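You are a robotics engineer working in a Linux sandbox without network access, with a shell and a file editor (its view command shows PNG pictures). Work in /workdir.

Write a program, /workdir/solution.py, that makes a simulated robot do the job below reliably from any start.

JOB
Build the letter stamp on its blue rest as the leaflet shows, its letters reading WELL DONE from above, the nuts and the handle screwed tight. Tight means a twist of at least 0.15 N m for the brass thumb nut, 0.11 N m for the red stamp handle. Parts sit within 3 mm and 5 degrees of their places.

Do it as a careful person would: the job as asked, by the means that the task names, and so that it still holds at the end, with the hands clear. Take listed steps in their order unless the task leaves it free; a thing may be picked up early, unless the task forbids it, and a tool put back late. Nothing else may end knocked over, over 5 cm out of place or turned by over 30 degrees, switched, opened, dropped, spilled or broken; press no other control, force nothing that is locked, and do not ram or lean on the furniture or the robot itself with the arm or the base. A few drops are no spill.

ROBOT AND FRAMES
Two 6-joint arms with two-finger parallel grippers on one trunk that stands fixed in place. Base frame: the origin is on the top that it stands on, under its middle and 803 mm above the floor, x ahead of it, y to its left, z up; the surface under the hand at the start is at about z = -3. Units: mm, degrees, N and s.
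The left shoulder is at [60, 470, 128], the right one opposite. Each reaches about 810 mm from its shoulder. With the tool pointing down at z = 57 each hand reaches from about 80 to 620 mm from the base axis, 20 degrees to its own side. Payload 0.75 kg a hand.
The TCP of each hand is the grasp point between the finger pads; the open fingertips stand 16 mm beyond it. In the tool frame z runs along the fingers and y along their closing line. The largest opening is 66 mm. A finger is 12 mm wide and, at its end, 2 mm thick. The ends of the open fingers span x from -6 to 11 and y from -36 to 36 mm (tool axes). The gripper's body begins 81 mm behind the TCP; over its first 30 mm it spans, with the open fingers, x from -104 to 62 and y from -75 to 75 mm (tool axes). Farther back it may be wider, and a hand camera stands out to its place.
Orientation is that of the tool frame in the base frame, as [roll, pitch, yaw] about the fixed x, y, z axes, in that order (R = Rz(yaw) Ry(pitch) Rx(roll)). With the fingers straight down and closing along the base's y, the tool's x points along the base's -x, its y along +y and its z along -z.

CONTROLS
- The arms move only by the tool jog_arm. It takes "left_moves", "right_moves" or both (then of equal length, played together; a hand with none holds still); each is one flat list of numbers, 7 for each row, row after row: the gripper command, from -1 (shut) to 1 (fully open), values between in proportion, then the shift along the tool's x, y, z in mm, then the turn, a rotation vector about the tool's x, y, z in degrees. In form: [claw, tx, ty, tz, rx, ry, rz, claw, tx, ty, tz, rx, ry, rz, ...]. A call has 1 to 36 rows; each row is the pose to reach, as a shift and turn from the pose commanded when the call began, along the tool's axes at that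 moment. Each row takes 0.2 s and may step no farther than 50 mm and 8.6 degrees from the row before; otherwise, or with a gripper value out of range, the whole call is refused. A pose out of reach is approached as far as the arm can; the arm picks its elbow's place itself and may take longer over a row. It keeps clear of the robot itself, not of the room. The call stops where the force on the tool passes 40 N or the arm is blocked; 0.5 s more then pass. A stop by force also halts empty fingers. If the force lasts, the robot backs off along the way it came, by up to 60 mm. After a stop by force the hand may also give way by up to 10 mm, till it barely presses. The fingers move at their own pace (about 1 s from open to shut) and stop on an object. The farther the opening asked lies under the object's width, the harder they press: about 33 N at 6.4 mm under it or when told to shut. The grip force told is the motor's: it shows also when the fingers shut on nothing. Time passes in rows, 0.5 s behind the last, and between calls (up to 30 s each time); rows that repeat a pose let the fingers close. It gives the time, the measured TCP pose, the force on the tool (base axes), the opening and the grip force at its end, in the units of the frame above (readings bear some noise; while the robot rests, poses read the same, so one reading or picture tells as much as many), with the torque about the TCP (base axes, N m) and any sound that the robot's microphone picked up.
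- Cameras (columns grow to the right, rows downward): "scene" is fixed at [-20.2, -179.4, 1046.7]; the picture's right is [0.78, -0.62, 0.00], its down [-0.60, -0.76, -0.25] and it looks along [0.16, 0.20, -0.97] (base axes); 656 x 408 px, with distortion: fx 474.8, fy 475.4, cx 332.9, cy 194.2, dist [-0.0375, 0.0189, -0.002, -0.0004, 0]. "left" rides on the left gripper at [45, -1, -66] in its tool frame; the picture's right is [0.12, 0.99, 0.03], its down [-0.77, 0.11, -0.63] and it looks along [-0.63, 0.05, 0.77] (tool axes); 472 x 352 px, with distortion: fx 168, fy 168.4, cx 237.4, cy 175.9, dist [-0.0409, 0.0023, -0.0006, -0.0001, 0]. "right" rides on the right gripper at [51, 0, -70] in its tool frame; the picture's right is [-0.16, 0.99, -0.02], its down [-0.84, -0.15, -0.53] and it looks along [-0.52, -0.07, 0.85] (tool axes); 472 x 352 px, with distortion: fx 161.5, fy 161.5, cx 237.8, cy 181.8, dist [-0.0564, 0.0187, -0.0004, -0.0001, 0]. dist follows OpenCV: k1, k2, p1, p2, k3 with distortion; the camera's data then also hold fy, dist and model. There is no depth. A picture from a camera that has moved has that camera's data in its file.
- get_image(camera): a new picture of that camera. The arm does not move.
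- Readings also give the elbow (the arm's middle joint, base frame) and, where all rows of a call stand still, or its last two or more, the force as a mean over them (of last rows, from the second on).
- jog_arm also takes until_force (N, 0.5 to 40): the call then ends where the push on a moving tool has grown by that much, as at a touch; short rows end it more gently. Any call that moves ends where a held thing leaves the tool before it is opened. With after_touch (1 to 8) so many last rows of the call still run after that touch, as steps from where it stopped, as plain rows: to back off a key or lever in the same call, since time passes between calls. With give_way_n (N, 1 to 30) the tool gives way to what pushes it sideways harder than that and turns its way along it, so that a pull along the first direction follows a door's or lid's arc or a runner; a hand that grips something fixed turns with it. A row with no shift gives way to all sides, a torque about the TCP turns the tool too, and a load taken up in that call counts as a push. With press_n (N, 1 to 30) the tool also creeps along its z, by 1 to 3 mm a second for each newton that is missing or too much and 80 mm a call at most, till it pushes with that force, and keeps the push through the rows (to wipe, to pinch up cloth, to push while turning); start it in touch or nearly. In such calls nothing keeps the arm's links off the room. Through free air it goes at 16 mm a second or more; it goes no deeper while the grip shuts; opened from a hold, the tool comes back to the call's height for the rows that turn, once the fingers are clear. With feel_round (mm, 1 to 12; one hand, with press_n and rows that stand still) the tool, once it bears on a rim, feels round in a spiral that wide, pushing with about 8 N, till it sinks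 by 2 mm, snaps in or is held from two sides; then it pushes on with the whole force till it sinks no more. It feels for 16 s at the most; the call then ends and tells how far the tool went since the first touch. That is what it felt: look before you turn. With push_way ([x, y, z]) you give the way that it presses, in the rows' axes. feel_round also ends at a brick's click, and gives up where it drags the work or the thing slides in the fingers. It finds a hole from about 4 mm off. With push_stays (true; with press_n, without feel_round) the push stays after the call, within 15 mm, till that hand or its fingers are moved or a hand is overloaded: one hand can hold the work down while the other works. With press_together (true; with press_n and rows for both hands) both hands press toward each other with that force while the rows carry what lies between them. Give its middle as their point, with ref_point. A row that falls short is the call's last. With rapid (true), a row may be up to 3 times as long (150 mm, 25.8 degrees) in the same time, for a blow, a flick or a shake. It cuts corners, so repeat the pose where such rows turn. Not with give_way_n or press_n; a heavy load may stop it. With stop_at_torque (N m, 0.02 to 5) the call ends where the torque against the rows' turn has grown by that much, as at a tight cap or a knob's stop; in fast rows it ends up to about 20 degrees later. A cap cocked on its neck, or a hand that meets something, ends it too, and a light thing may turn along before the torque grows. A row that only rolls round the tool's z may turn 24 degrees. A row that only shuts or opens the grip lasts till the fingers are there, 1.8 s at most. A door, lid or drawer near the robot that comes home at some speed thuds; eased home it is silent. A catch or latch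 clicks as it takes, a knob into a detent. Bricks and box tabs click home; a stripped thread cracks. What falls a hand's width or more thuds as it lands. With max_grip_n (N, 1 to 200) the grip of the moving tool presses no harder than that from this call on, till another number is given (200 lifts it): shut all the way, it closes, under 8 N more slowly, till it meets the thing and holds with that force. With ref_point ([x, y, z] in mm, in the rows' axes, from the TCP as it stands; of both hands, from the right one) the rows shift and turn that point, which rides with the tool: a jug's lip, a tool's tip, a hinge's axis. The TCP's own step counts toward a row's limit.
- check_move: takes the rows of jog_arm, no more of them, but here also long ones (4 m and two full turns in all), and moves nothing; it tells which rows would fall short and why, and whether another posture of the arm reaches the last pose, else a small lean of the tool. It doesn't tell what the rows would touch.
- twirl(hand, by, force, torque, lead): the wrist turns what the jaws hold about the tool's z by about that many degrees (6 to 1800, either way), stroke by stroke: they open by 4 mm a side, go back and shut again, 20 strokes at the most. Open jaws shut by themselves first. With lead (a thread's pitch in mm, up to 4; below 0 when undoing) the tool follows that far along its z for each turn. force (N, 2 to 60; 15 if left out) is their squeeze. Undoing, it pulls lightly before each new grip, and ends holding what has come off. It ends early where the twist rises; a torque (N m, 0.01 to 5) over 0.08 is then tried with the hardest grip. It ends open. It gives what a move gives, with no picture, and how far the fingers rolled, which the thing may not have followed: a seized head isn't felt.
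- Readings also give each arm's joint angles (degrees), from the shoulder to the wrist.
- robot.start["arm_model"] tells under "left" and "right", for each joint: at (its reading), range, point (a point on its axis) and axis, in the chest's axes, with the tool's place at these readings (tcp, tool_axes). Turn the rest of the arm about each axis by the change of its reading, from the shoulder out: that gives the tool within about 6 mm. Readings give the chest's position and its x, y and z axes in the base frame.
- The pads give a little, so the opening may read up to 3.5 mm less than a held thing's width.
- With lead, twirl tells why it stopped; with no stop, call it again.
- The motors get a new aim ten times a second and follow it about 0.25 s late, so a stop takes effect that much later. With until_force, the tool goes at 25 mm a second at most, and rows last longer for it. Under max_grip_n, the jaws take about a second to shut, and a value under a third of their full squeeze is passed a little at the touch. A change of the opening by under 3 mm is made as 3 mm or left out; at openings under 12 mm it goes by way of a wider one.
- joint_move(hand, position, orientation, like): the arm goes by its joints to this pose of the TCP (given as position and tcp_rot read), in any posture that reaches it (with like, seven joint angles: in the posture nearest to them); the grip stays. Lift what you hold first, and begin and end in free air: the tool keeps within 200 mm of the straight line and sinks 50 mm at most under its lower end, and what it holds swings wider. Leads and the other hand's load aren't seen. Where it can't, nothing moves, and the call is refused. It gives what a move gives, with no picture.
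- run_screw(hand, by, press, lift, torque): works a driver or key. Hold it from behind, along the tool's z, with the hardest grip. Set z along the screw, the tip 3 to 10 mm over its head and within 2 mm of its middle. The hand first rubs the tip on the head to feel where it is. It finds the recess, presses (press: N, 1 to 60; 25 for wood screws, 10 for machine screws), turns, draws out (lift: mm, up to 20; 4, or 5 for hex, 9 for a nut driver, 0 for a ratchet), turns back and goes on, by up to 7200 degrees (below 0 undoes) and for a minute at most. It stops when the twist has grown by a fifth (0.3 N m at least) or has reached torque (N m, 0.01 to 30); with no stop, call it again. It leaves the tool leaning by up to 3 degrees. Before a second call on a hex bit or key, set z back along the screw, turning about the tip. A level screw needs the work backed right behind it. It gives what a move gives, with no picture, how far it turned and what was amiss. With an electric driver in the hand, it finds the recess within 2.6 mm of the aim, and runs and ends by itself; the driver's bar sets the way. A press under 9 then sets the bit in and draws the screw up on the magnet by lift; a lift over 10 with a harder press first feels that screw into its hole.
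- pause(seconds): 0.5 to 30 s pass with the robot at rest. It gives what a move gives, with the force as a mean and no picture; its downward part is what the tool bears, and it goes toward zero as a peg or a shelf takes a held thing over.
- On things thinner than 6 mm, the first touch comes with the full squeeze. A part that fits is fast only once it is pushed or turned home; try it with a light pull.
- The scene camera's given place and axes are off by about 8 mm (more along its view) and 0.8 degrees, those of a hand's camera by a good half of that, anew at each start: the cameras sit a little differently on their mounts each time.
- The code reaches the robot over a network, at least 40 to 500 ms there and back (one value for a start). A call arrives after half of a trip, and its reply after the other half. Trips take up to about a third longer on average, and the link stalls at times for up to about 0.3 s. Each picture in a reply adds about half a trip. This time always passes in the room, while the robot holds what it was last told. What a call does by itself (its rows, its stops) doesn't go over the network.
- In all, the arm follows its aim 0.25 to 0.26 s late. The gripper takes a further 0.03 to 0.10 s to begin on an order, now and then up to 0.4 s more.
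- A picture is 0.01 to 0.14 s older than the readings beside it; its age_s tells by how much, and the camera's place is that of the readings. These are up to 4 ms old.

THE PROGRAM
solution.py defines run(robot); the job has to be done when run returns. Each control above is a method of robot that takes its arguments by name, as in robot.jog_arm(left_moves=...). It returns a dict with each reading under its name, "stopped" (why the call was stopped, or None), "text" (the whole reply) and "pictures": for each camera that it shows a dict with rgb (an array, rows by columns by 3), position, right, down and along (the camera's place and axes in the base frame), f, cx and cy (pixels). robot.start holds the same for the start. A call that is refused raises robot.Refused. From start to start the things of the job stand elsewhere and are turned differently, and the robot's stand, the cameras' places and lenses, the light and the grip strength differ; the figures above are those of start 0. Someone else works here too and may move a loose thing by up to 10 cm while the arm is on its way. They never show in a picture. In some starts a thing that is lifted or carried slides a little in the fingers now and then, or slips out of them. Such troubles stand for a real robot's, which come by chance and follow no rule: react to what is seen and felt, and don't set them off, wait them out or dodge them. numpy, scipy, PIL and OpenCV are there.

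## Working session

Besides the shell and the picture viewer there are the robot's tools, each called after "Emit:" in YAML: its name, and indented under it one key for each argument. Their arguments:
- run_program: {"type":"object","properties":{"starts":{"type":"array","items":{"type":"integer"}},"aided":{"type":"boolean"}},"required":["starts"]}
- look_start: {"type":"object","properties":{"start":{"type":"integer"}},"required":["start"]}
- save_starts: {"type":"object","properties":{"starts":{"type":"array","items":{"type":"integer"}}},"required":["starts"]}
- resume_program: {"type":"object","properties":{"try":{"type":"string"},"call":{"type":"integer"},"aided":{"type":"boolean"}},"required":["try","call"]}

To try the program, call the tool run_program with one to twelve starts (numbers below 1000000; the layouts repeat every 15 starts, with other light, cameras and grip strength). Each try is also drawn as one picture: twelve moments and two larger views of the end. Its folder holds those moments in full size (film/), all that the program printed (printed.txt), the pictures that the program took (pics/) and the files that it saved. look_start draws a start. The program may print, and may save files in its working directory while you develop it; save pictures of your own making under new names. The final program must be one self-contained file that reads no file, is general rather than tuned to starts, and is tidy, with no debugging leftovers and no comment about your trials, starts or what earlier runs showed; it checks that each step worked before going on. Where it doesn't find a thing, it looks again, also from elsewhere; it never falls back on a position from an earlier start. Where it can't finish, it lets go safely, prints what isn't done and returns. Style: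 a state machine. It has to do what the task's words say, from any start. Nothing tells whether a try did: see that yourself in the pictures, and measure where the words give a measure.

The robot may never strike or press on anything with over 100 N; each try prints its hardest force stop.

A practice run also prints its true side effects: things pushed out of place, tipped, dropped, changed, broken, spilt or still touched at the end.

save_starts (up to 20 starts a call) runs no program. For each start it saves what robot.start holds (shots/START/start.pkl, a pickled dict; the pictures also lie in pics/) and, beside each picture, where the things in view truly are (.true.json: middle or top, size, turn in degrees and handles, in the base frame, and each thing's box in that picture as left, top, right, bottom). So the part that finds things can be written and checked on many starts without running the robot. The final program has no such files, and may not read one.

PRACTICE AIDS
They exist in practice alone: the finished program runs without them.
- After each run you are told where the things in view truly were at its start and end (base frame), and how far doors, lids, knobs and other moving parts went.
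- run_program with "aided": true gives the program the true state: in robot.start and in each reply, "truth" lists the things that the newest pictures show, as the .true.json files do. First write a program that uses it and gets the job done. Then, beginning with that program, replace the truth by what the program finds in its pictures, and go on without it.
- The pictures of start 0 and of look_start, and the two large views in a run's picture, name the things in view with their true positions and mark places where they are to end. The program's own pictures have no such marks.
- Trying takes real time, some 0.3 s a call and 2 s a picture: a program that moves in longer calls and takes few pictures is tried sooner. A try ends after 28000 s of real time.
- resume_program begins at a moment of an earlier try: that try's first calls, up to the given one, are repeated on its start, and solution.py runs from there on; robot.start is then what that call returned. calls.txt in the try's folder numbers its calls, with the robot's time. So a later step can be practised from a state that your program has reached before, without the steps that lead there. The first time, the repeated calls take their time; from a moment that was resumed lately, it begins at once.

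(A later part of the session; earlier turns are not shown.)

```bash
cd /workdir; cat src/j_job.py
```

```text
# ----------------------------------------------------------------- the job

PATIENCE = 8
ELBOW_ROOM = 132.0
SLOW, BRISK = 7.5, 15.0
SNUG = 0.1
WRIST_FRICTION = 0.04
ASKEW, FALLEN = 6.0, 25.0
LEAN_BACK, LEAN_AHEAD = -52.0, 36.0


class Job(Bench):
    """The state machine: each state does one step and returns the next state."""

    def __init__(self, robot):
        super().__init__(robot)
        self.part, self.yaw = self.rest, 0.0

    def run(self, state):
        while state:
            try:
                state = state()
            except (Trouble, self.robot.Refused) as trouble:
                print("%s: %s" % (self.part.name, trouble))
                self.part.troubles += 1
                way_out = {self.give_up: self.finish, self.finish: None}
                state = way_out.get(state, self.recover if self.part.troubles < PATIENCE else self.give_up)
        missing = [part.name for part in self.steps if not part.done]
        print("Not done: %s." % ", ".join(missing) if missing else "The stamp is built.")

    def get_bearings(self):
        """Both hands look at the rest from several sides, which shows how their readings err."""
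        self.use(None)
        self.find(self.rest)
        for side in ("right", "left"):
            self.use(side)
            missed = 0
            for height, yaw, claw in ((150, 0, -0.4), (60, 10, 0.3), (105, 70, 1.0), (75, -60, 0.6)):
                self.hand.claw = claw
                goal = self.vantage(self.rest.pose()[:3, 3], height, yaw_of(self.rest.pose()) + 90 + yaw)
                goal[0, 3] = max(goal[0, 3], 125)
                self.hand.travel(goal, 60)
                missed += len(self.look(self.rest))
                if missed > 1:
                    self.rest.lose()
                    raise Trouble("the rest is no longer where it stood")
        return self.make_room if norm(self.rest.pose()[:2, 3]) < ELBOW_ROOM and not self.frame.placed else self.choose

    def make_room(self):
        """Draw the rest a little way from the trunk, end by end, so that a hand can turn above it."""
        rest, middle = self.rest, (LEDGE_FROM + LEDGE_TO + WALL_THICK) / 2
        spot = rest.pose()[:2, 3]
        goal = flat(*unit(spot) * min(ELBOW_ROOM + 8 - norm(spot), 38)) @ rest.pose()
        grips = [flat(end * middle * rest.scale(), 0, REST_FLOOR + 2 + TIP, 90) @ DOWN @ flat(x=-3) for end in (-1, 1)]
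        for _ in range(8):
            ways = [(goal @ grip - rest.pose() @ grip)[:2, 3] @ unit(spot) for grip in grips]
            if np.mean(ways) < 6 and max(ways) < 10:
                break
            self.use(rest.side)
            grip, hand = grips[np.argmax(ways)], self.hand
            hand.open_to(42)
            hand.travel(flat(z=25) @ rest.pose() @ grip, 70)
            self.look(rest)
            hand.move(rest.pose() @ grip, step=5, free=False)
            hand.open_to(0)
            hand.move(flat(*unit(spot) * min(max(ways) + 12, 32)) @ hand.pose(), step=4, free=False)
            hand.open_to(42)
            self.find(rest)
        return self.choose

    def choose(self):
        waiting = [part for part in self.steps if not part.done]
        if not waiting:
            return self.check_stamp
        for self.part in waiting:
            if not self.part.known and (self.part is waiting[0] or not self.part.letter):
                self.find(self.part)
        part = self.part = waiting[0]
        if not part.placed and part.found_in_place():
            part.put_in_place()
        return self.grasp if not part.placed else self.screw if part.torque else self.choose

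    def place_yaw(self, grip):
        """The yaw in its place at which the part, held by this grip, suits the wrist; and the wrist's angle."""
        part = self.part
        reached = [(yaw, self.hand.angles_for(part.target() @ flat(yaw=yaw) @ grip)) for yaw in part.turns]
        best = 155 * SIDES[self.hand.side] if part.torque else 0
        return min(((yaw, 999 if angles is None else angles[5]) for yaw, angles in reached), key=lambda pair: abs(pair[1] - best))

    def choose_grip(self):
        """The tool's pose on the part that keeps the fingers clear of other parts and the wrist off its limits."""
        part, fingers = self.part, finger_shape(self.part.opening)
        others = np.vstack([apply(other.pose(), other.shape.seen_from(np.array([0, 0, 1e3]))[0] * other.scale())
                            for other in self.parts if other.known and other is not part])

        def cost(grip, own):
            goal = part.pose() @ grip
            angles = self.hand.angles_for(goal)
            if angles is None:
                return np.inf
            wrist = max(abs(angles[5]) - 5, 0 if part.torque or abs(grip[1, 1]) < 0.5 else abs(self.place_yaw(grip)[1]))
            failed = sum((goal[:3, 1] @ other[:3, 1] + 0.1) ** 4 * (norm(goal[:3, 3] - other[:3, 3]) < 10) for other in part.failed_grips)
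            gap = min(fingers.gap(apply(inv(goal), others)), 4)
            return own + (wrist / 100) ** 6 + 6 * self.hand.cramped(angles) + 30 * failed - 3 * gap

        return min(part.grips(), key=lambda option: cost(*option))[0]

    def grasp(self):
        part = self.part
        y = part.pose()[1, 3]
        self.use(part.side if abs(y) < 140 else "left" if y > 0 else "right")
        if tilt_of(part.pose()) > FALLEN:
            self.close_on(self.fallen_grip, part.width + 8)
            return self.set_down
        grip = self.choose_grip()
        self.close_on(lambda: part.pose() @ grip, part.opening)
        return self.set_down if part.letter and abs(grip[1, 1]) < 0.5 else self.carry

    def close_on(self, grip, opening):
        """Take hold of the part; grip gives the tool's pose on it, as it is now believed to lie."""
        part, hand = self.part, self.hand
        part.failed_grips.append(grip())
        hand.claw = 2 * min(opening / WIDEST, 1) - 1
        hand.travel(flat(z=25) @ grip())
        if self.look(part):
            raise Trouble("it is no longer where it lay")
        if norm((grip() - hand.pose())[:2, 3]) > 1.5:
            hand.move(flat(z=15) @ grip())
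        for _ in range(2):
            hand.move(grip(), step=5 if part.hint is None else 2, free=False)
            self.look(part)
            if abs(inv(grip()) @ hand.pose())[:3, 3].max() < 3:
                break
        else:
            raise Trouble("the fingers did not get down beside it")
        hand.open_to(0, max_grip_n=200)
        if not self.holds():
            raise Trouble("the fingers did not close on it")
        part.failed_grips.pop()
        held = pose((inv(hand.pose()) @ part.pose())[:3, 3] * (1, 0, 1), (inv(grip()) @ part.pose())[:3, :3])
        part.put(hand, (0, 0, 0), held, (0.5, 0.15, 0.5, 0.2, 0.3, 8 if part.torque else 0.3))

    def spare_spot(self):
        """A pose on the bare table beyond the rest, on the hand's side, where the hand has room to lean."""
        side = SIDES[self.hand.side]
        return self.table.pose() @ flat(self.rest.pose()[0, 3] + 100 if self.rest.known else 280, 135 * side, 0, -90 * side)

    def fallen_grip(self):
        """The tool's pose across the head of a fallen part; it leans toward the head where there is room."""
        head, spare = self.part.point(z=self.part.tip + PINCH), self.spare_spot()
        roomy = norm((head - spare)[:2, 3]) < 45 and head[:3, 2] @ spare[:3, 0] > 0.85
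        yaw = np.degrees(np.arctan2(head[1, 2], head[0, 2]))
        height = spare[2, 3] + self.part.width / 2 + 1.5 if roomy else max(head[2, 3], spare[2, 3] + BOARD_TOP + PINCH + 1.5)
        aside = 3 * ((self.part.troubles + 1) % 3 - 1) * (not roomy)
        return flat(*head[:2, 3], height, yaw) @ leaning(LEAN_AHEAD * roomy) @ DOWN @ flat(-PAD_MIDDLE, aside, PINCH - TIP)

    def set_down(self):
        """Put the held part on the spare spot, as nearly upright as the hand can lean, to take it afresh."""
        part, hand = self.part, self.hand
        if self.is_fast():
            return self.screw
        held, spare = DOWN @ inv(hand.pose()) @ part.pose(), self.spare_spot()
        lean = leaning(np.clip(wrap(-np.degrees(np.arctan2(held[0, 2], held[2, 2])) + 90) - 90, LEAN_BACK, LEAN_AHEAD))
        goal = spare @ flat(z=-apply(lean @ held, part.shape.rows[:, :3] * part.scale())[:, 2].min()) @ lean @ DOWN
        hand.travel(flat(z=25) @ goal)
        hand.move(goal, step=4, free=False)
        hand.open_to(part.opening)
        part.lose()
        hand.lift(50, step=15)
        part.set_downs += 1
        if part.set_downs > 3:
            raise Trouble("it had to be set down once more")
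        return self.choose

    def holds(self):
        hand = self.hand
        return abs(hand.opening - self.part.width * self.part.scale()) < 2.5 and hand.reply[hand.side + "_grasp_force"] > 3

    def over_place(self, rise, aside=(0, 0)):
        """The tool's pose that puts the held part so high above its place."""
        return self.part.target() @ flat(*aside, rise, self.yaw) @ inv(self.part.pose()) @ self.hand.pose()

    def watch(self):
        """Look at the held part and at the stamp; tells whether the stamp is where it was."""
        missing = self.look(self.part, *self.stamp())
        if not self.holds():
            raise Trouble("it slipped out of the fingers")
        return not set(self.stamp()) <= set(missing)

    def carry(self):
        part, hand = self.part, self.hand
        if self.is_fast():
            return self.screw
        hand.lift(25, step=12)
        if not self.holds():
            raise Trouble("it slipped out of the fingers")
        self.yaw = self.place_yaw(inv(part.pose()) @ hand.pose())[0]
        goal = self.over_place(part.entry + 35)
        if part.large:  # It would hide its place, so the hand first stops beside it.
            beside = [goal @ flat(y=way) for way in range(-100, 101, 20)]
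            goal = max(beside, key=lambda aside: (hand.angles_for(flat(x=15) @ aside) is not None, aside[0, 3]))
        hand.travel(goal)
        if not self.watch():
            self.rest.lose()
            raise Trouble("the rest is no longer where it stood")
        if part.large:
            hand.move(self.over_place(part.entry + 20))
        askew = part.torque and tilt_of(DOWN @ inv(hand.pose()) @ part.pose()) > ASKEW and part.set_downs < 3
        return self.set_down if askew else self.seat

    def seat(self):
        """Lower the part onto its place, in a widening spiral of tries, until it sinks in."""
        part = self.part
        entry = part.entry * part.scale()
        for attempt in range(12):
            height = self.touch(0.5 * np.sqrt(max(attempt - 1, 0)) * np.array([np.cos(2.4 * attempt), np.sin(2.4 * attempt)]))
            if not part.torque and height < entry - part.sink / 2:
                return self.push_home
            if part.torque and part.off_thread() < 0.9 + attempt / 4 and self.thread_takes():
                return self.screw
        raise Trouble("it does not go into its place")

    def touch(self, aside):
        """Lower the held part so far beside its place; tells how high above the place it stops."""
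        part, hand = self.part, self.hand
        entry = part.entry * part.scale()
        hand.move(self.over_place(entry + 7, aside), step=15)
        self.watch()
        for rise in (3.5, 3, 2.5):
            hand.move(self.over_place(entry + rise, aside), step=15)
            if norm(part.off_place()[:2] - aside) < max(part.play[0], 0.6):
                break
        hand.move(self.over_place(entry - 4, aside), step=2, free=False)
        return self.height_after_touch()

    def jostle(self):
        """After a touch, the held part and the stamp may have shifted a little."""
        for part in self.stamp() + [self.part]:
            part.stir(0.6 if part.placed else 0.05)

    def height_after_touch(self):
        self.jostle()
        self.watch()
        return self.part.off_place()[2]

    def run_down(self, rate, axis=PAD_MIDDLE):
        """Turn the held part as far as the wrist goes; tells whether it ran freely."""
        hand = self.hand
        wrist = hand.angles[5]
        hand.swing(WRIST_LIMIT - 5 + wrist * SIDES[hand.side], rate, axis, stop_at_torque=SNUG)
        self.part.rise -= THREAD_PITCH * abs(hand.angles[5] - wrist) / 360
        return not hand.reply["stopped"]

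    def thread_takes(self):
        """Give the part a first turn; if that does not put it on its thread, wind the wrist back above it."""
        part, hand = self.part, self.hand
        wrist = hand.angles[5]
        self.run_down(SLOW, (inv(hand.pose()) @ part.pose())[0, 3])
        self.height_after_touch()
        if part.off_thread() < 0.2 or self.is_fast():
            return True
        hand.lift(part.entry + 8 - part.off_place()[2])
        hand.twist(-abs(hand.angles[5] - wrist))
        return False

    def is_fast(self):
        """Whether the held part is caught on its thread, so that the stamp follows a light pull."""
        part, hand = self.part, self.hand
        start, rise = hand.pose(), 1
        while part.at_thread() and rise < 20:
            rise += 3
            hand.move(flat(z=rise) @ start, step=3, free=False)
            self.belief.loosen(self.frame, (1, 1, 2, 1, 2, 1))
            self.watch()
            lifted = apply(nudge(self.belief[self.frame]), part.home)[2] - part.home[2]
            if lifted > 2.5:
                hand.move(start, step=3, free=False)
                self.frame.stir()
                return True
        return False

    def push_home(self):
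        for depth in (1.5, 2.5, 3.5):
            self.hand.move(self.over_place(-depth), step=4, free=False)
            if self.height_after_touch() < depth:
                return self.release
        raise Trouble("it sticks on its way down")

    def regrip(self, force):
        """Take a fresh grip on the part on its thread, with the wrist wound back."""
        part, hand = self.part, self.hand
        hand.open_to(part.parting)
        self.jostle()
        part.put_in_place()
        grip = flat(z=max(part.rise, 0) - 1) @ part.grip(0)
        yaw, wrist = self.place_yaw(grip)
        grip = flat(yaw=yaw) @ grip
        if norm((inv(part.target() @ grip) @ hand.pose())[:3, 3]) > 12:
            hand.travel(flat(z=18) @ part.target() @ grip)
        else:
            hand.twist((hand.angles[5] - wrist) * SIDES[hand.side])
        if part in self.look(*self.stamp(), part):
            part.lose()
            raise Trouble("it is not on its thread")
        goal = part.target() @ flat(*part.off_place()[:2]) @ grip
        for tolerance in (1.0, 1.3, 1.6):
            if norm((inv(goal) @ hand.pose())[:3, 3]) > tolerance:
                hand.move(goal, step=5)
        hand.open_to(0, max_grip_n=force)
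        if not self.holds():
            raise Trouble("the fingers did not close on it")

    def screw(self):
        part = self.part
        self.regrip(14)
        free = self.run_down(BRISK if part.rise > 2.3 * THREAD_PITCH else SLOW)
        return self.screw if free and part.rise > -THREAD_PITCH else self.tighten

    def tighten(self):
        """Twist on by notches with the hardest grip, until the torque is well above what is asked."""
        part, hand = self.part, self.hand
        peaks = []
        while len(peaks) < 8 and not part.tight:
            self.regrip(200)
            torques = [0.0, 0.0]
            while len(torques) < 14 and not part.tight:
                hand.twist(part.notch)
                torques.append(hand.torque() - WRIST_FRICTION)
                part.tight = np.mean(torques[-3:]) > part.torque + 0.055 or torques[-1] > part.torque + 0.1
            peaks.append(np.convolve(torques, (0.5, 0.5)).max())
            part.tight |= sum(peak > part.torque + 0.025 for peak in peaks) > 2  # The grip gives no more.
            if peaks[-1] < SNUG / 2 and part.rise > -3 * THREAD_PITCH:
                return self.screw
        if not part.tight:
            raise Trouble("it takes only %.2f N m" % max(peaks))
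        part.rise = 0.0
        return self.centre if part is self.handle else self.release

    def tighten_again(self):
        """Drawing down the second nut has levelled the plate under the first."""
        self.part = self.nuts[0]
        self.part.tight = False
        return self.tighten

    def centre(self):
        """The frame has some play on its ledges: slide the stamp to their middle by its handle."""
        for _ in range(4):
            self.frame.stir()
            self.look(*self.stamp())
            way = (self.frame.target() - self.frame.pose())[:2, 3]
            if norm(way) < 1.3:
                break
            self.hand.move(flat(*way) @ self.hand.pose(), free=False)
        return self.release

    def release(self):
        part, hand = self.part, self.hand
        hand.open_to(part.parting)
        self.jostle()
        part.put_in_place()
        hand.lift(45, step=20)
        if part in self.look(*self.stamp(), part) and not part.tight:
            part.lose()
            raise Trouble("it did not stay in its place")
        if part.letter and all(block.placed for block in self.blocks):
            return self.check_letters
        return self.tighten_again if part is self.nuts[1] else self.choose

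    def check_letters(self):
        """Before the plate covers them, each letter has to be seen upright in its slot."""
        doubtful = self.blocks
        for x, yaw in ((0, 0), (-25, 30), (25, -30)):
            if doubtful and self.go_over(self.frame.point(x)[:2, 3], 100, yaw_of(self.frame.pose()) + 90 + yaw, "left"):
                missing = self.look(*self.stamp(), *doubtful)
                doubtful = [block for block in doubtful
                            if block in missing or read_letter(self.view, block, block.pose())[1:] != (block.letter, 0)]
        for self.part in doubtful:
            self.part.lose()
        if doubtful:
            raise Trouble("it is not upright in its slot")
        return self.choose

    def check_stamp(self):
        """Measure from two sides how far the parts on top sit from their places."""
        parts = [self.frame, self.plate, *self.nuts, self.handle]
        for part in parts:
            self.belief.loosen(part, (1, 1, 1, 0.5, 0.5, 1))
        unseen = set(parts)
        for yaw in (-35, 35):
            if self.go_over(self.rest.pose()[:2, 3], 125, yaw_of(self.rest.pose()) + 90 + yaw, "right"):
                unseen &= set(self.look(*self.stamp(), self.handle))
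        self.part = self.handle
        if norm(self.frame.off_place()[:2]) > 2.4 and self.handle.troubles < PATIENCE:
            self.handle.troubles += 3
            self.regrip(200)
            return self.centre
        for part in parts:
            aside, height = norm(part.off_place()[:2]), part.off_place()[2]
            if part in unseen or max(aside, height) > 3 or tilt_of(part.pose()) > 5:
                print("The %s does not seem to sit right in its place." % part.name)
        return self.finish

    def recover(self):
        part = self.part
        hand = self.hand = self.holder() or self.hand
        if part.carrier is hand and self.holds():
            if not self.rest.known:
                self.find(self.rest)
            self.use(hand.side)
            return self.carry if part.troubles % 2 else self.set_down
        if part.known and part.base and not part.placed:
            part.lose()
        hand.open_to(max(part.parting, hand.opening), max_grip_n=200)
        hand.travel(flat(z=max(TRAVEL_HEIGHT - hand.pose()[2, 3], 0)) @ hand.pose())
        return self.choose if self.rest.known else self.get_bearings

    def give_up(self):
        """Set down what is still held."""
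        self.hand = self.holder() or self.hand
        if self.part.carrier is self.hand and self.holds():
            self.part.set_downs = 0
            self.set_down()
        return self.finish

    def finish(self):
        self.hand.open_to(max(self.part.parting, self.hand.opening))
        self.use(None)


def run(robot):
    job = Job(robot)
    job.run(job.get_bearings)
```

```bash
cd /workdir; cat src/a_geom.py src/b_parts.py src/c_belief.py src/d_things.py
```

```text
import itertools

import cv2
import numpy as np
from scipy import ndimage
from scipy.spatial import ConvexHull
from scipy.spatial.transform import Rotation


# ---------------------------------------------------------------- geometry

def turn(vector):
    """Rotation matrix of a rotation vector in degrees."""
    return cv2.Rodrigues(np.radians(np.asarray(vector, float)))[0]


def turn_of(matrix):
    axis = np.array([matrix[2, 1] - matrix[1, 2], matrix[0, 2] - matrix[2, 0], matrix[1, 0] - matrix[0, 1]])
    angle = np.arctan2(norm(axis), np.trace(matrix[:3, :3]) - 1)
    if angle > 3:
        return Rotation.from_matrix(matrix[:3, :3]).as_rotvec(degrees=True)
    return unit(axis) * np.degrees(angle)


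def pose(place=(0, 0, 0), rotation=None):
    matrix = np.eye(4)
    matrix[:3, 3] = place
    if rotation is not None:
        matrix[:3, :3] = rotation
    return matrix


def flat(x=0.0, y=0.0, z=0.0, yaw=0.0):
    return pose((x, y, z), turn((0, 0, yaw)))


def leaning(angle):
    """The pose that tips z toward x."""
    return pose(rotation=turn((0, angle, 0)))


def nudge(six):
    """The pose for a shift (mm) and a rotation vector (degrees)."""
    return pose(six[:3], turn(six[3:6]))


def six_of(matrix):
    return np.r_[matrix[:3, 3], turn_of(matrix)]


def inv(matrix):
    return pose(-matrix[:3, :3].T @ matrix[:3, 3], matrix[:3, :3].T)


def apply(matrix, points):
    return np.asarray(points, float) @ matrix[:3, :3].T + matrix[:3, 3]


def yaw_of(matrix):
    return np.degrees(np.arctan2(matrix[1, 0], matrix[0, 0]))


def tilt_of(matrix):
    return np.degrees(np.arccos(np.clip(matrix[2, 2], -1, 1)))


def wrap(angle, period=360.0):
    return (angle + period / 2) % period - period / 2


def norm(vector):
    return np.linalg.norm(vector, axis=-1)


def unit(vector):
    return vector / np.maximum(norm(vector), 1e-9)[..., None]


class Picture:
    """One camera image with its lens; points are given in the camera's axes."""

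    def __init__(self, data):
        self.rgb = np.asarray(data["rgb"], np.float32)
        self.height, self.width = self.rgb.shape[:2]
        self.focal = np.array([data["f"], data.get("fy", data["f"])], float)
        self.centre = np.array([data["cx"], data["cy"]], float)
        self.dist = np.array(data.get("dist", np.zeros(5)), float)
        axes = np.array([data["right"], data["down"], data["along"]], float).T
        self.told = pose(data["position"], Rotation.from_matrix(axes).as_matrix())
        smooth = cv2.blur(self.rgb, (3, 1))
        self.faint = 1.0 + 1.5 * np.median(norm(smooth[1:] - smooth[:-1]))

    def project(self, points):
        depth = np.maximum(points[..., 2], 1.0)
        x, y = points[..., 0] / depth, points[..., 1] / depth
        k1, k2, p1, p2, k3 = self.dist
        r2 = np.minimum(x * x + y * y, 4.5)
        gain = 1 + r2 * (k1 + r2 * (k2 + r2 * k3))
        u = x * gain + 2 * p1 * x * y + p2 * (r2 + 2 * x * x)
        v = y * gain + p1 * (r2 + 2 * y * y) + 2 * p2 * x * y
        return np.stack([u, v], -1) * self.focal + self.centre

    def rays(self, pixels):
        lens = np.array([[self.focal[0], 0, self.centre[0]], [0, self.focal[1], self.centre[1]], [0, 0, 1]])
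        stop = (cv2.TERM_CRITERIA_COUNT, 30, 0)
        pixels = np.asarray(pixels, float).reshape(-1, 1, 2)
        flat_rays = cv2.undistortPointsIter(pixels, lens, self.dist, None, None, stop)[:, 0]
        return np.c_[flat_rays, np.ones(len(flat_rays))]

    def inside(self, pixels, margin=2):
        return ((pixels >= margin) & (pixels <= np.array([self.width, self.height]) - 1 - margin)).all(-1)

    def sample(self, pixels, image=None):
        """Values of the image at a two-dimensional array of pixels."""
        image = self.rgb if image is None else image
        spots = np.clip(pixels, -5, 2000).astype(np.float32)
        return cv2.remap(image, spots, None, cv2.INTER_CUBIC, borderMode=cv2.BORDER_REPLICATE)


# ------------------------------------------------------------------ shapes

ANY = (0.0, 0.0, 0.0)


def rectangle(length, width, x=0.0, y=0.0):
    return np.array([[1, -1], [1, 1], [-1, 1], [-1, -1]]) * [length / 2, width / 2] + [x, y]


def polygon(diameter, x=0.0, y=0.0, sides=16):
    angles = np.arange(sides) * 2 * np.pi / sides
    return np.c_[np.cos(angles), np.sin(angles)] * diameter / 2 / np.cos(np.pi / sides) + [x, y]


class Shape:
    """Points along a rigid thing's edges, and the convex solids that can hide them.

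    An edge point has a direction, the normals of its two faces, and a tint: the mix of
    colours that falls off across its outline (ANY where that is not known). Marks are
    the edges of holes and letters. The level is the height of the edges that show best.
    """

    def __init__(self, spacing, level):
        self.spacing, self.middle, self.radius = spacing, np.array([0.0, 0, level]), 0.0
        self.rows, self.solids, self.holes = [], [], []

    def edge(self, start, end, face, other, tint, outline_only=False, mark=False):
        count = max(1, int(norm(end - start) / self.spacing + 0.37))
        for share in (np.arange(count) + 0.8) / (count + 0.6):
            self.rows.append(np.r_[start + share * (end - start), unit(end - start), face, other, tint, outline_only, mark])

    def prism(self, corners, low, high, tint=ANY, foot=True, creases=True):
        up = np.array([0.0, 0, 1])
        sides = np.roll(corners, -1, 0) - corners
        normals = unit(np.c_[sides[:, 1], -sides[:, 0], np.zeros(len(sides))])
        for i, (a, b) in enumerate(zip(corners, np.roll(corners, -1, 0))):
            self.edge(np.r_[a, high], np.r_[b, high], up, normals[i], tint, not creases)
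            self.edge(np.r_[a, low], np.r_[a, high], normals[i - 1], normals[i], tint, not creases or len(corners) > 4)
            if foot:
                self.edge(np.r_[a, low], np.r_[b, low], normals[i], -up, tint, not creases)
        limits = np.r_[(normals[:, :2] * corners).sum(1), high, -low]
        self.solids.append((np.vstack([normals, up, -up]), limits))

    def hole(self, corners, high, tint=ANY):
        self.holes.append(np.r_[corners.mean(0), high])
        for a, b in zip(corners, np.roll(corners, -1, 0)):
            wall = unit(np.array([a[1] - b[1], b[0] - a[0], 0]))
            self.edge(np.r_[b, high], np.r_[a, high], np.array([0.0, 0, 1]), wall, tint, mark=True)

    def lump(self, corners):
        planes = np.unique(ConvexHull(corners).equations.round(4), axis=0)
        self.solids.append((planes[:, :3], -planes[:, 3]))

    def lathe(self, profile, tint, sides=24):
        """A convex turned solid, given by its diameter at several heights."""
        rings = np.array([np.insert(polygon(width, sides=sides), 2, height, axis=1) for height, width in profile])
        onward, up = np.roll(rings, -1, 1), np.tile([0.0, 0, 1], (1, sides, 1))
        faces = np.vstack([-up, unit(np.cross((onward - rings)[:-1], np.diff(rings, axis=0))), up])
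        for i, j in np.ndindex(len(rings), sides):
            self.edge(rings[i, j], onward[i, j], faces[i + 1, j], faces[i, j], tint, True)
            if i:
                self.edge(rings[i - 1, j], rings[i, j], faces[i, j - 1], faces[i, j], tint, True)
        self.lump(rings.reshape(-1, 3))

    def done(self):
        self.rows = np.array(self.rows)
        self.radius = norm(self.rows[:, :3]).max()
        return self

    def seen_from(self, eye):
        """Edge points, their directions and tints, and which of them face the eye.

        Each direction is signed so that the thing lies to its left, seen from the eye.
        """
        points, along, face, other, tint = (self.rows[:, i:i + 3] for i in range(0, 15, 3))
        sight = eye - points
        first, second = (sight * face).sum(1) > 0, (sight * other).sum(1) > 0
        facing = np.where(self.rows[:, 15] > 0, first ^ second, first | second)
        along = along * np.where(first, 1, -1)[:, None]
        plain = first & second & ((face[:, 2] < 0.9) | (tint.sum(1) < 0.9))
        return points, along, tint * ~plain[:, None], facing

    def gap(self, points):
        """About how far the nearest of the points lies outside the solids."""
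        return min((points @ normals.T - limits).max(1).min() for normals, limits in self.solids)

    def hides(self, eye, points, grown=-0.1):
        """Which of the points lie behind this shape, grown by so much, seen from the eye."""
        sight = eye - points
        hidden = np.zeros(len(points), bool)
        for normals, limits in self.solids:
            speed = sight @ normals.T + 1e-9
            reach = (limits + grown - points @ normals.T) / speed
            enter = np.where(speed < 0, reach, 0).max(1)
            leave = np.where(speed > 0, reach, 1).min(1)
            hidden |= np.maximum(enter, 0) < leave
        return hidden


# The parts at their nominal size, in mm. Each part's origin is the middle of its underside.
REST_LENGTH, REST_WIDTH, REST_FLOOR = 176.67, 84.01, 7.29
LEDGE_FROM, LEDGE_TO, LEDGE_WIDTH, LEDGE_TOP = 50.36, 74.34, 60.02, 15.25
WALL_THICK, WALL_TOP = 3.06, 21.22
FRAME_LENGTH, FRAME_WIDTH, FRAME_THICK = 144.00, 55.58, 9.67
SLOT_WIDTH, SLOT_PITCH, ROW_PITCH = 14.44, 20.09, 32.58
STUD_AT, STUD_WIDTH, STUD_TOP, COLLAR_WIDTH, COLLAR_TOP = 57.49, 5.44, 37.17, 9.34, 20.89
PLATE_LENGTH, PLATE_WIDTH, PLATE_THICK, PLATE_HOLE, PLATE_STUD_TOP = 143.85, 53.42, 8.66, 7.09, 15.88
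HEAD_WIDTH, STEM_WIDTH, STEM_TOP, BLOCK_TOP = 16.84, 13.20, 14.06, 25.05
NUT_WIDTH, NUT_TOP, NUT_HOLE, BOSS_WIDTH, BOSS_TOP = 21.70, 12.20, 7.70, 14.00, 3.10
HANDLE_FOOT = ((0, 20), (12, 20), (18, 15))
HANDLE_KNOB = ((18, 15), (26.3, 30), (38.2, 30.9), (40.5, 25), (42, 8))
THREAD_PITCH = 1.0
BOARD_TOP, RUNNER_TOP = 8.3, 17.2

PALE, DARK = (0.1, 0.3, 0.9), (-0.6, -0.6, -0.3)
BLUE, RED, BRIGHT = (-0.8, -0.1, 0.6), (0.45, -0.9, 0.0), (0.6, 0.6, 0.5)


def slot_place(row, column):
    """The middle of a slot in the frame's axes: x runs along the words, y up the letters."""
    return (column - 1.5) * SLOT_PITCH, (0.5 - row) * ROW_PITCH


def rest_shape():
    shape = Shape(3.0, REST_FLOOR)
    shape.prism(rectangle(REST_LENGTH, REST_WIDTH), 0, REST_FLOOR, BLUE)
    length, middle = LEDGE_TO - LEDGE_FROM, (LEDGE_TO + LEDGE_FROM) / 2
    for end in (-1, 1):
        shape.prism(rectangle(length, LEDGE_WIDTH, end * middle), REST_FLOOR, LEDGE_TOP)
        shape.prism(rectangle(WALL_THICK, LEDGE_WIDTH + 2 * WALL_THICK, end * (LEDGE_TO + WALL_THICK / 2)),
                    REST_FLOOR, WALL_TOP)
        for side in (-1, 1):
            shape.prism(rectangle(length, WALL_THICK, end * middle, side * (LEDGE_WIDTH + WALL_THICK) / 2),
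                        REST_FLOOR, WALL_TOP)
    return shape.done()


def frame_shape():
    shape = Shape(3.0, FRAME_THICK)
    shape.prism(rectangle(FRAME_LENGTH, FRAME_WIDTH), 0, FRAME_THICK, PALE)
    for row, column in itertools.product(range(2), range(4)):
        shape.hole(rectangle(SLOT_WIDTH, SLOT_WIDTH, *slot_place(row, column)), FRAME_THICK, PALE)
    for x in (-STUD_AT, STUD_AT):
        shape.prism(polygon(COLLAR_WIDTH, x, sides=12), FRAME_THICK, COLLAR_TOP, foot=False)
        shape.prism(polygon(STUD_WIDTH, x, sides=12), COLLAR_TOP, STUD_TOP, foot=False)
    return shape.done()


def stack_shape():
    shape, top = Shape(3.0, COLLAR_TOP), COLLAR_TOP + PLATE_THICK
    shape.prism(rectangle(FRAME_LENGTH, FRAME_WIDTH), 0, FRAME_THICK, PALE)
    shape.prism(rectangle(PLATE_LENGTH, PLATE_WIDTH), COLLAR_TOP, top)
    for x in (-STUD_AT, 0, STUD_AT):
        shape.prism(polygon(STUD_WIDTH, x, sides=12), top, STUD_TOP, PALE, foot=False, creases=False)
    return shape.done()


def plate_shape():
    shape = Shape(3.0, PLATE_THICK)
    shape.prism(rectangle(PLATE_LENGTH, PLATE_WIDTH), 0, PLATE_THICK)
    for x in (-STUD_AT, STUD_AT):
        shape.hole(polygon(PLATE_HOLE, x, sides=12), PLATE_THICK)
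    shape.prism(polygon(STUD_WIDTH, sides=12), PLATE_THICK, PLATE_STUD_TOP, PALE, creases=False)
    return shape.done()


def arc(x, width, start, end):
    angles = np.radians(np.linspace(start, end, 25))
    return list(zip(x + width * np.cos(angles), 5.4 * np.sin(angles)))


DARK_LETTERS = "EA"
STROKES = {
    "W": [[(-5.4, 5.4), (-2.7, -5.4), (0, 2.2), (2.7, -5.4), (5.4, 5.4)]],
    "E": [[(4, 5.4), (-3.8, 5.4), (-3.8, -5.4), (4, -5.4)], [(-3.8, 0), (2.6, 0)]],
    "L": [[(-3.5, 5.4), (-3.5, -5.4), (4, -5.4)]],
    "D": [[(-3.5, 5.4), (-3.5, -5.4)] + arc(-1, 5.5, -90, 90) + [(-3.5, 5.4)]],
    "O": [arc(0, 4.4, 0, 360)],
    "N": [[(-3.8, -5.4), (-3.8, 5.4), (3.8, -5.4), (3.8, 5.4)]],
    "A": [[(-4.4, -5.4), (0, 5.4), (4.4, -5.4)], [(-2.7, -1.6), (2.7, -1.6)]],
    "T": [[(-4.4, 5.4), (4.4, 5.4)], [(0, 5.4), (0, -5.4)]],
}


def glyph(letter):
    """A picture of the letter, 20 mm square at 20 pixels a mm, with rows along y."""
    sheet = np.zeros((401, 401), np.uint8)
    return cv2.polylines(sheet, [np.int32(np.rint(np.multiply(stroke, 20) + 200)) for stroke in STROKES[letter]], False, 1, 41)


def block_shape(letter):
    shape = Shape(2.0, BLOCK_TOP)
    shape.prism(rectangle(HEAD_WIDTH, HEAD_WIDTH), STEM_TOP, BLOCK_TOP)
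    shape.prism(rectangle(STEM_WIDTH, STEM_WIDTH), 0, STEM_TOP)
    for contour in cv2.findContours(glyph(letter), cv2.RETR_LIST, cv2.CHAIN_APPROX_NONE)[0]:
        corners = np.insert(contour[::-36, 0] / 20 - 10, 2, BLOCK_TOP, axis=1)
        for start, end in zip(corners, np.roll(corners, -1, 0)):
            shape.edge(start, end, (0, 0, 1), (0, 0, -1), DARK if letter in DARK_LETTERS else BRIGHT, mark=True)
    return shape.done()


def nut_shape():
    shape = Shape(2.0, NUT_TOP)
    shape.prism(polygon(NUT_WIDTH, sides=18), BOSS_TOP, NUT_TOP)
    shape.prism(polygon(BOSS_WIDTH, sides=12), 0, BOSS_TOP)
    shape.hole(polygon(NUT_HOLE, sides=14), NUT_TOP)
    return shape.done()


def handle_shape():
    shape = Shape(2.0, HANDLE_KNOB[2][0])
    shape.lathe(HANDLE_FOOT, RED)
    shape.lathe(HANDLE_KNOB, RED)
    return shape.done()


def finger_shape(opening):
    """Both fingers in the tool's axes: three straight outline edges each, and their bulk."""
    shape = Shape(4.0, 0.0)
    tip, heel, root = np.array([[8.4, -0.25, 16.0], [-1.55, -0.25, 16.0], [-23.7, 5.95, -44.2]])
    nail, back = np.array([[8.4, 1.8, 16.0], [17.2, 21.85, -29.2]])
    blade = [tip, heel, root, nail, (-1.5, 1.5, 16), (20, 6, -44), (20, 28, -44), (-23.5, 28, -44)]
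    knuckle = [(x, y, z) for x, z in ((19, -36), (33, -52), (33, -80), (-30, -80), (-23, -44)) for y in (6, 45)]
    for side in (-1, 1):
        def placed(points):
            return np.add(points, (0, opening / 2, 0)) * (1, side, 1)
        for start, end in ((root, heel), (heel, tip), (nail, back)):
            shape.edge(*placed([end, start])[::side], (1, 0, 0), (-1, 0, 0), DARK)
        shape.lump(placed(blade))
        shape.lump(placed(knuckle))
    return shape.done()


# ------------------------------------------------------------------ belief

class Belief:
    """One Gaussian over all that is only roughly known: the arms' errors, the cameras'
    mounts, the parts' common scale and each thing's pose. Entries are kept by key."""

    def __init__(self):
        self.mean, self.cov, self.slots = np.zeros(0), np.zeros((0, 0)), {}
        self.asked = set()

    def __getitem__(self, key):
        self.asked.add(key)
        return self.mean[self.slots[key]]

    def reset(self, key, spread):
        """Start the entry afresh: zero, give or take the spread."""
        if key not in self.slots:
            self.slots[key] = len(self.mean) + np.arange(len(spread))
            self.mean = np.pad(self.mean, (0, len(spread)))
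            self.cov = np.pad(self.cov, (0, len(spread)))
        self.fade(key, spread, 0.0)

    def fade(self, key, spread, kept):
        """Forget all but a share of what was learnt about the entry."""
        slot = self.slots[key]
        self.mean[slot] *= kept
        self.cov[slot] *= kept
        self.cov[:, slot] *= kept
        self.loosen(key, np.multiply(spread, np.sqrt(1 - kept ** 2)))

    def loosen(self, key, spread):
        slot = self.slots[key]
        self.cov[slot, slot] += np.square(spread)

    def slope(self, function):
        """The function's value and its derivative by the entries that it reads."""
        self.asked = set()
        value = function()
        slope = np.zeros((len(value), len(self.mean)))
        for i in np.concatenate([self.slots[key] for key in self.asked]):
            self.mean[i] += 0.01
            slope[:, i] = (function() - value) / 0.01
            self.mean[i] -= 0.01
        return value, slope

    def learn(self, function, weight, pull, floor):
        """Take in that the function's value is about zero (an iterated Kalman step).

        weight and pull are the measurement's normal equations, floor its least error.
        """
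        before = self.mean.copy()
        for _ in range(4):
            value, slope = self.slope(function)
            spread = slope @ self.cov @ slope.T + np.diag(np.square(floor))
            gain = self.cov @ slope.T @ np.linalg.inv(np.eye(len(value)) + weight @ spread)
            after = before + gain @ (pull - weight @ (value + slope @ (before - self.mean)))
            change, self.mean = abs(after - self.mean).max(), after
            if change < 0.5:
                break
        self.cov = self.cov - gain @ weight @ slope @ self.cov
        self.cov = (self.cov + self.cov.T) / 2


class Table:
    known = True

    def __init__(self, belief):
        self.belief = belief
        belief.reset(self, [4.0])

    def pose(self):
        return flat(z=self.belief[self][0] - 4.0)


class Fingers:
    """A hand's fingers as a thing to be seen."""

    name, shaky, slack = "fingers", 1.0, 0.0

    def __init__(self, hand):
        self.pose, self.shape = hand.pose, finger_shape(hand.opening)

    @staticmethod
    def scale():
        return 1.0

    size = scale


class Stack:
    """The frame with the plate on it, seen as one thing: their edges are easily taken for each other."""

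    name, shaky, slack, shape, placed = "stack", 3.0, 0.4, stack_shape(), True

    def __init__(self, frame, plate):
        self.pose, self.size, self.stir, self.members = frame.pose, frame.size, frame.stir, (frame, plate)


class Linkage:
    """The kinematics of one arm, from its told model."""

    JOINTS = [0, 1, 3, 4, 5, 6]

    def __init__(self, model, chest):
        self.at, self.range, points, axes = (np.array(model[key], float)[self.JOINTS]
                                             for key in ("at", "range", "point", "axis"))
        self.points, self.axes = points + chest, unit(axes)
        self.tool = pose(np.add(model["tcp"], chest), Rotation.from_matrix(np.transpose(model["tool_axes"])).as_matrix())

    def chain(self, angles):
        """The tool's pose, and each joint's axis and a point on it."""
        rotation, shift, axes, points = np.eye(3), np.zeros(3), [], []
        for axis, point, angle in zip(self.axes, self.points, angles - self.at):
            axes.append(rotation @ axis)
            points.append(rotation @ point + shift)
            rotation = rotation @ turn(axis * angle)
            shift = points[-1] - rotation @ point
        return pose(shift, rotation) @ self.tool, np.array(axes), np.array(points)

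    def slope(self, angles):
        """The tool's pose, and its shift and turn for a degree of each joint."""
        tool, axes, points = self.chain(angles)
        return tool, np.vstack([np.radians(np.cross(axes, tool[:3, 3] - points).T), axes.T])

    def load(self, angles):
        """Roughly the torque of the arm's own weight at each joint, in N m."""
        tool, axes, points = self.chain(angles)
        torques = np.zeros(6)
        for joint, end in ((1, points[2]), (2, points[4]), (4, tool[:3, 3])):
            lever = (points[joint] + end) / 2 - points[:joint + 1]
            torques[:joint + 1] += 0.0075 * (lever[:, 0] * axes[:joint + 1, 1] - lever[:, 1] * axes[:joint + 1, 0])
        return torques

    def solve(self, goal, angles):
        """Joint angles near the given ones that reach the goal, or None; the last joint is left free."""
        weights = np.array([1, 1, 1, 4, 4, 4.0])
        for _ in range(60):
            tool, slope = self.slope(angles)
            miss = np.r_[goal[:3, 3] - tool[:3, 3], turn_of(goal @ inv(tool))] * weights
            if norm(miss) < 0.003:
                return angles
            slope = slope * weights[:, None]
            step = np.linalg.solve(slope.T @ slope + 0.01 * np.eye(6), slope.T @ miss)
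            angles = angles + step * min(1, 20 / abs(step).max())
            angles[:5] = np.clip(angles[:5], *self.range[:5].T)
        return None


class Arm:
    """Where a hand and its camera truly are: the readings, corrected by the believed errors."""

    PLAY = (0.25, 0.25, 0.25, 0.1, 0.1, 0.1)
    known = True

    def __init__(self, belief, side, start):
        self.belief, self.side = belief, side
        self.linkage = Linkage(start["arm_model"][side], np.round(start["chest position"]))
        belief.reset((side, "joints"), (0.9, 0.9, 0.9, 2.4, 1.5, 2.2))
        belief.reset((side, "sag"), (0.001, 0.15, 0.2, 0.4, 0.4, 0.001))
        belief.reset((side, "stand"), (3.0, 3.0, 2.5, 0.5, 0.5, 0.3))
        belief.reset((side, "mount"), (3.0, 3.0, 8.0, 0.4, 0.4, 0.4))
        belief.reset((side, "play"), self.PLAY)
        self.read = None
        self.take(start)
        self.mount = inv(self.read) @ Picture(start["pictures"][side]).told

    def take(self, reply):
        """Take over the readings of a reply."""
        rotation = Rotation.from_euler("xyz", reply[self.side + "_tcp_rot"], degrees=True).as_matrix()
        self.opening = reply[self.side + "_width"]
        self.read_at(pose(reply[self.side + "_position"], rotation),
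                     np.array(reply[self.side + "_joint angles"], float)[Linkage.JOINTS])

    def read_at(self, tool, angles):
        """Take over a reading of the tool's pose, which is finer than that of the angles."""
        if self.read is not None:
            travel = norm(six_of(inv(self.read) @ tool) * (1, 1, 1, 2, 2, 2))
            self.belief.fade((self.side, "play"), self.PLAY, np.exp(-travel / 60))
        solved = self.linkage.solve(tool, angles)
        self.read, self.angles = tool, angles if solved is None or abs(solved - angles).max() > 1 else solved
        self.load = self.linkage.load(self.angles)

    def pose(self, angles=None):
        angles, load = (self.angles, self.load) if angles is None else (angles, self.linkage.load(angles))
        joints, sag, stand, play = (self.belief[self.side, key] for key in ("joints", "sag", "stand", "play"))
        shoulder = pose(self.linkage.points[0])
        return shoulder @ nudge(stand) @ inv(shoulder) @ self.linkage.chain(angles + joints + sag * load)[0] @ nudge(play)

    def camera(self):
        return self.pose() @ self.mount @ nudge(self.belief[self.side, "mount"])
```

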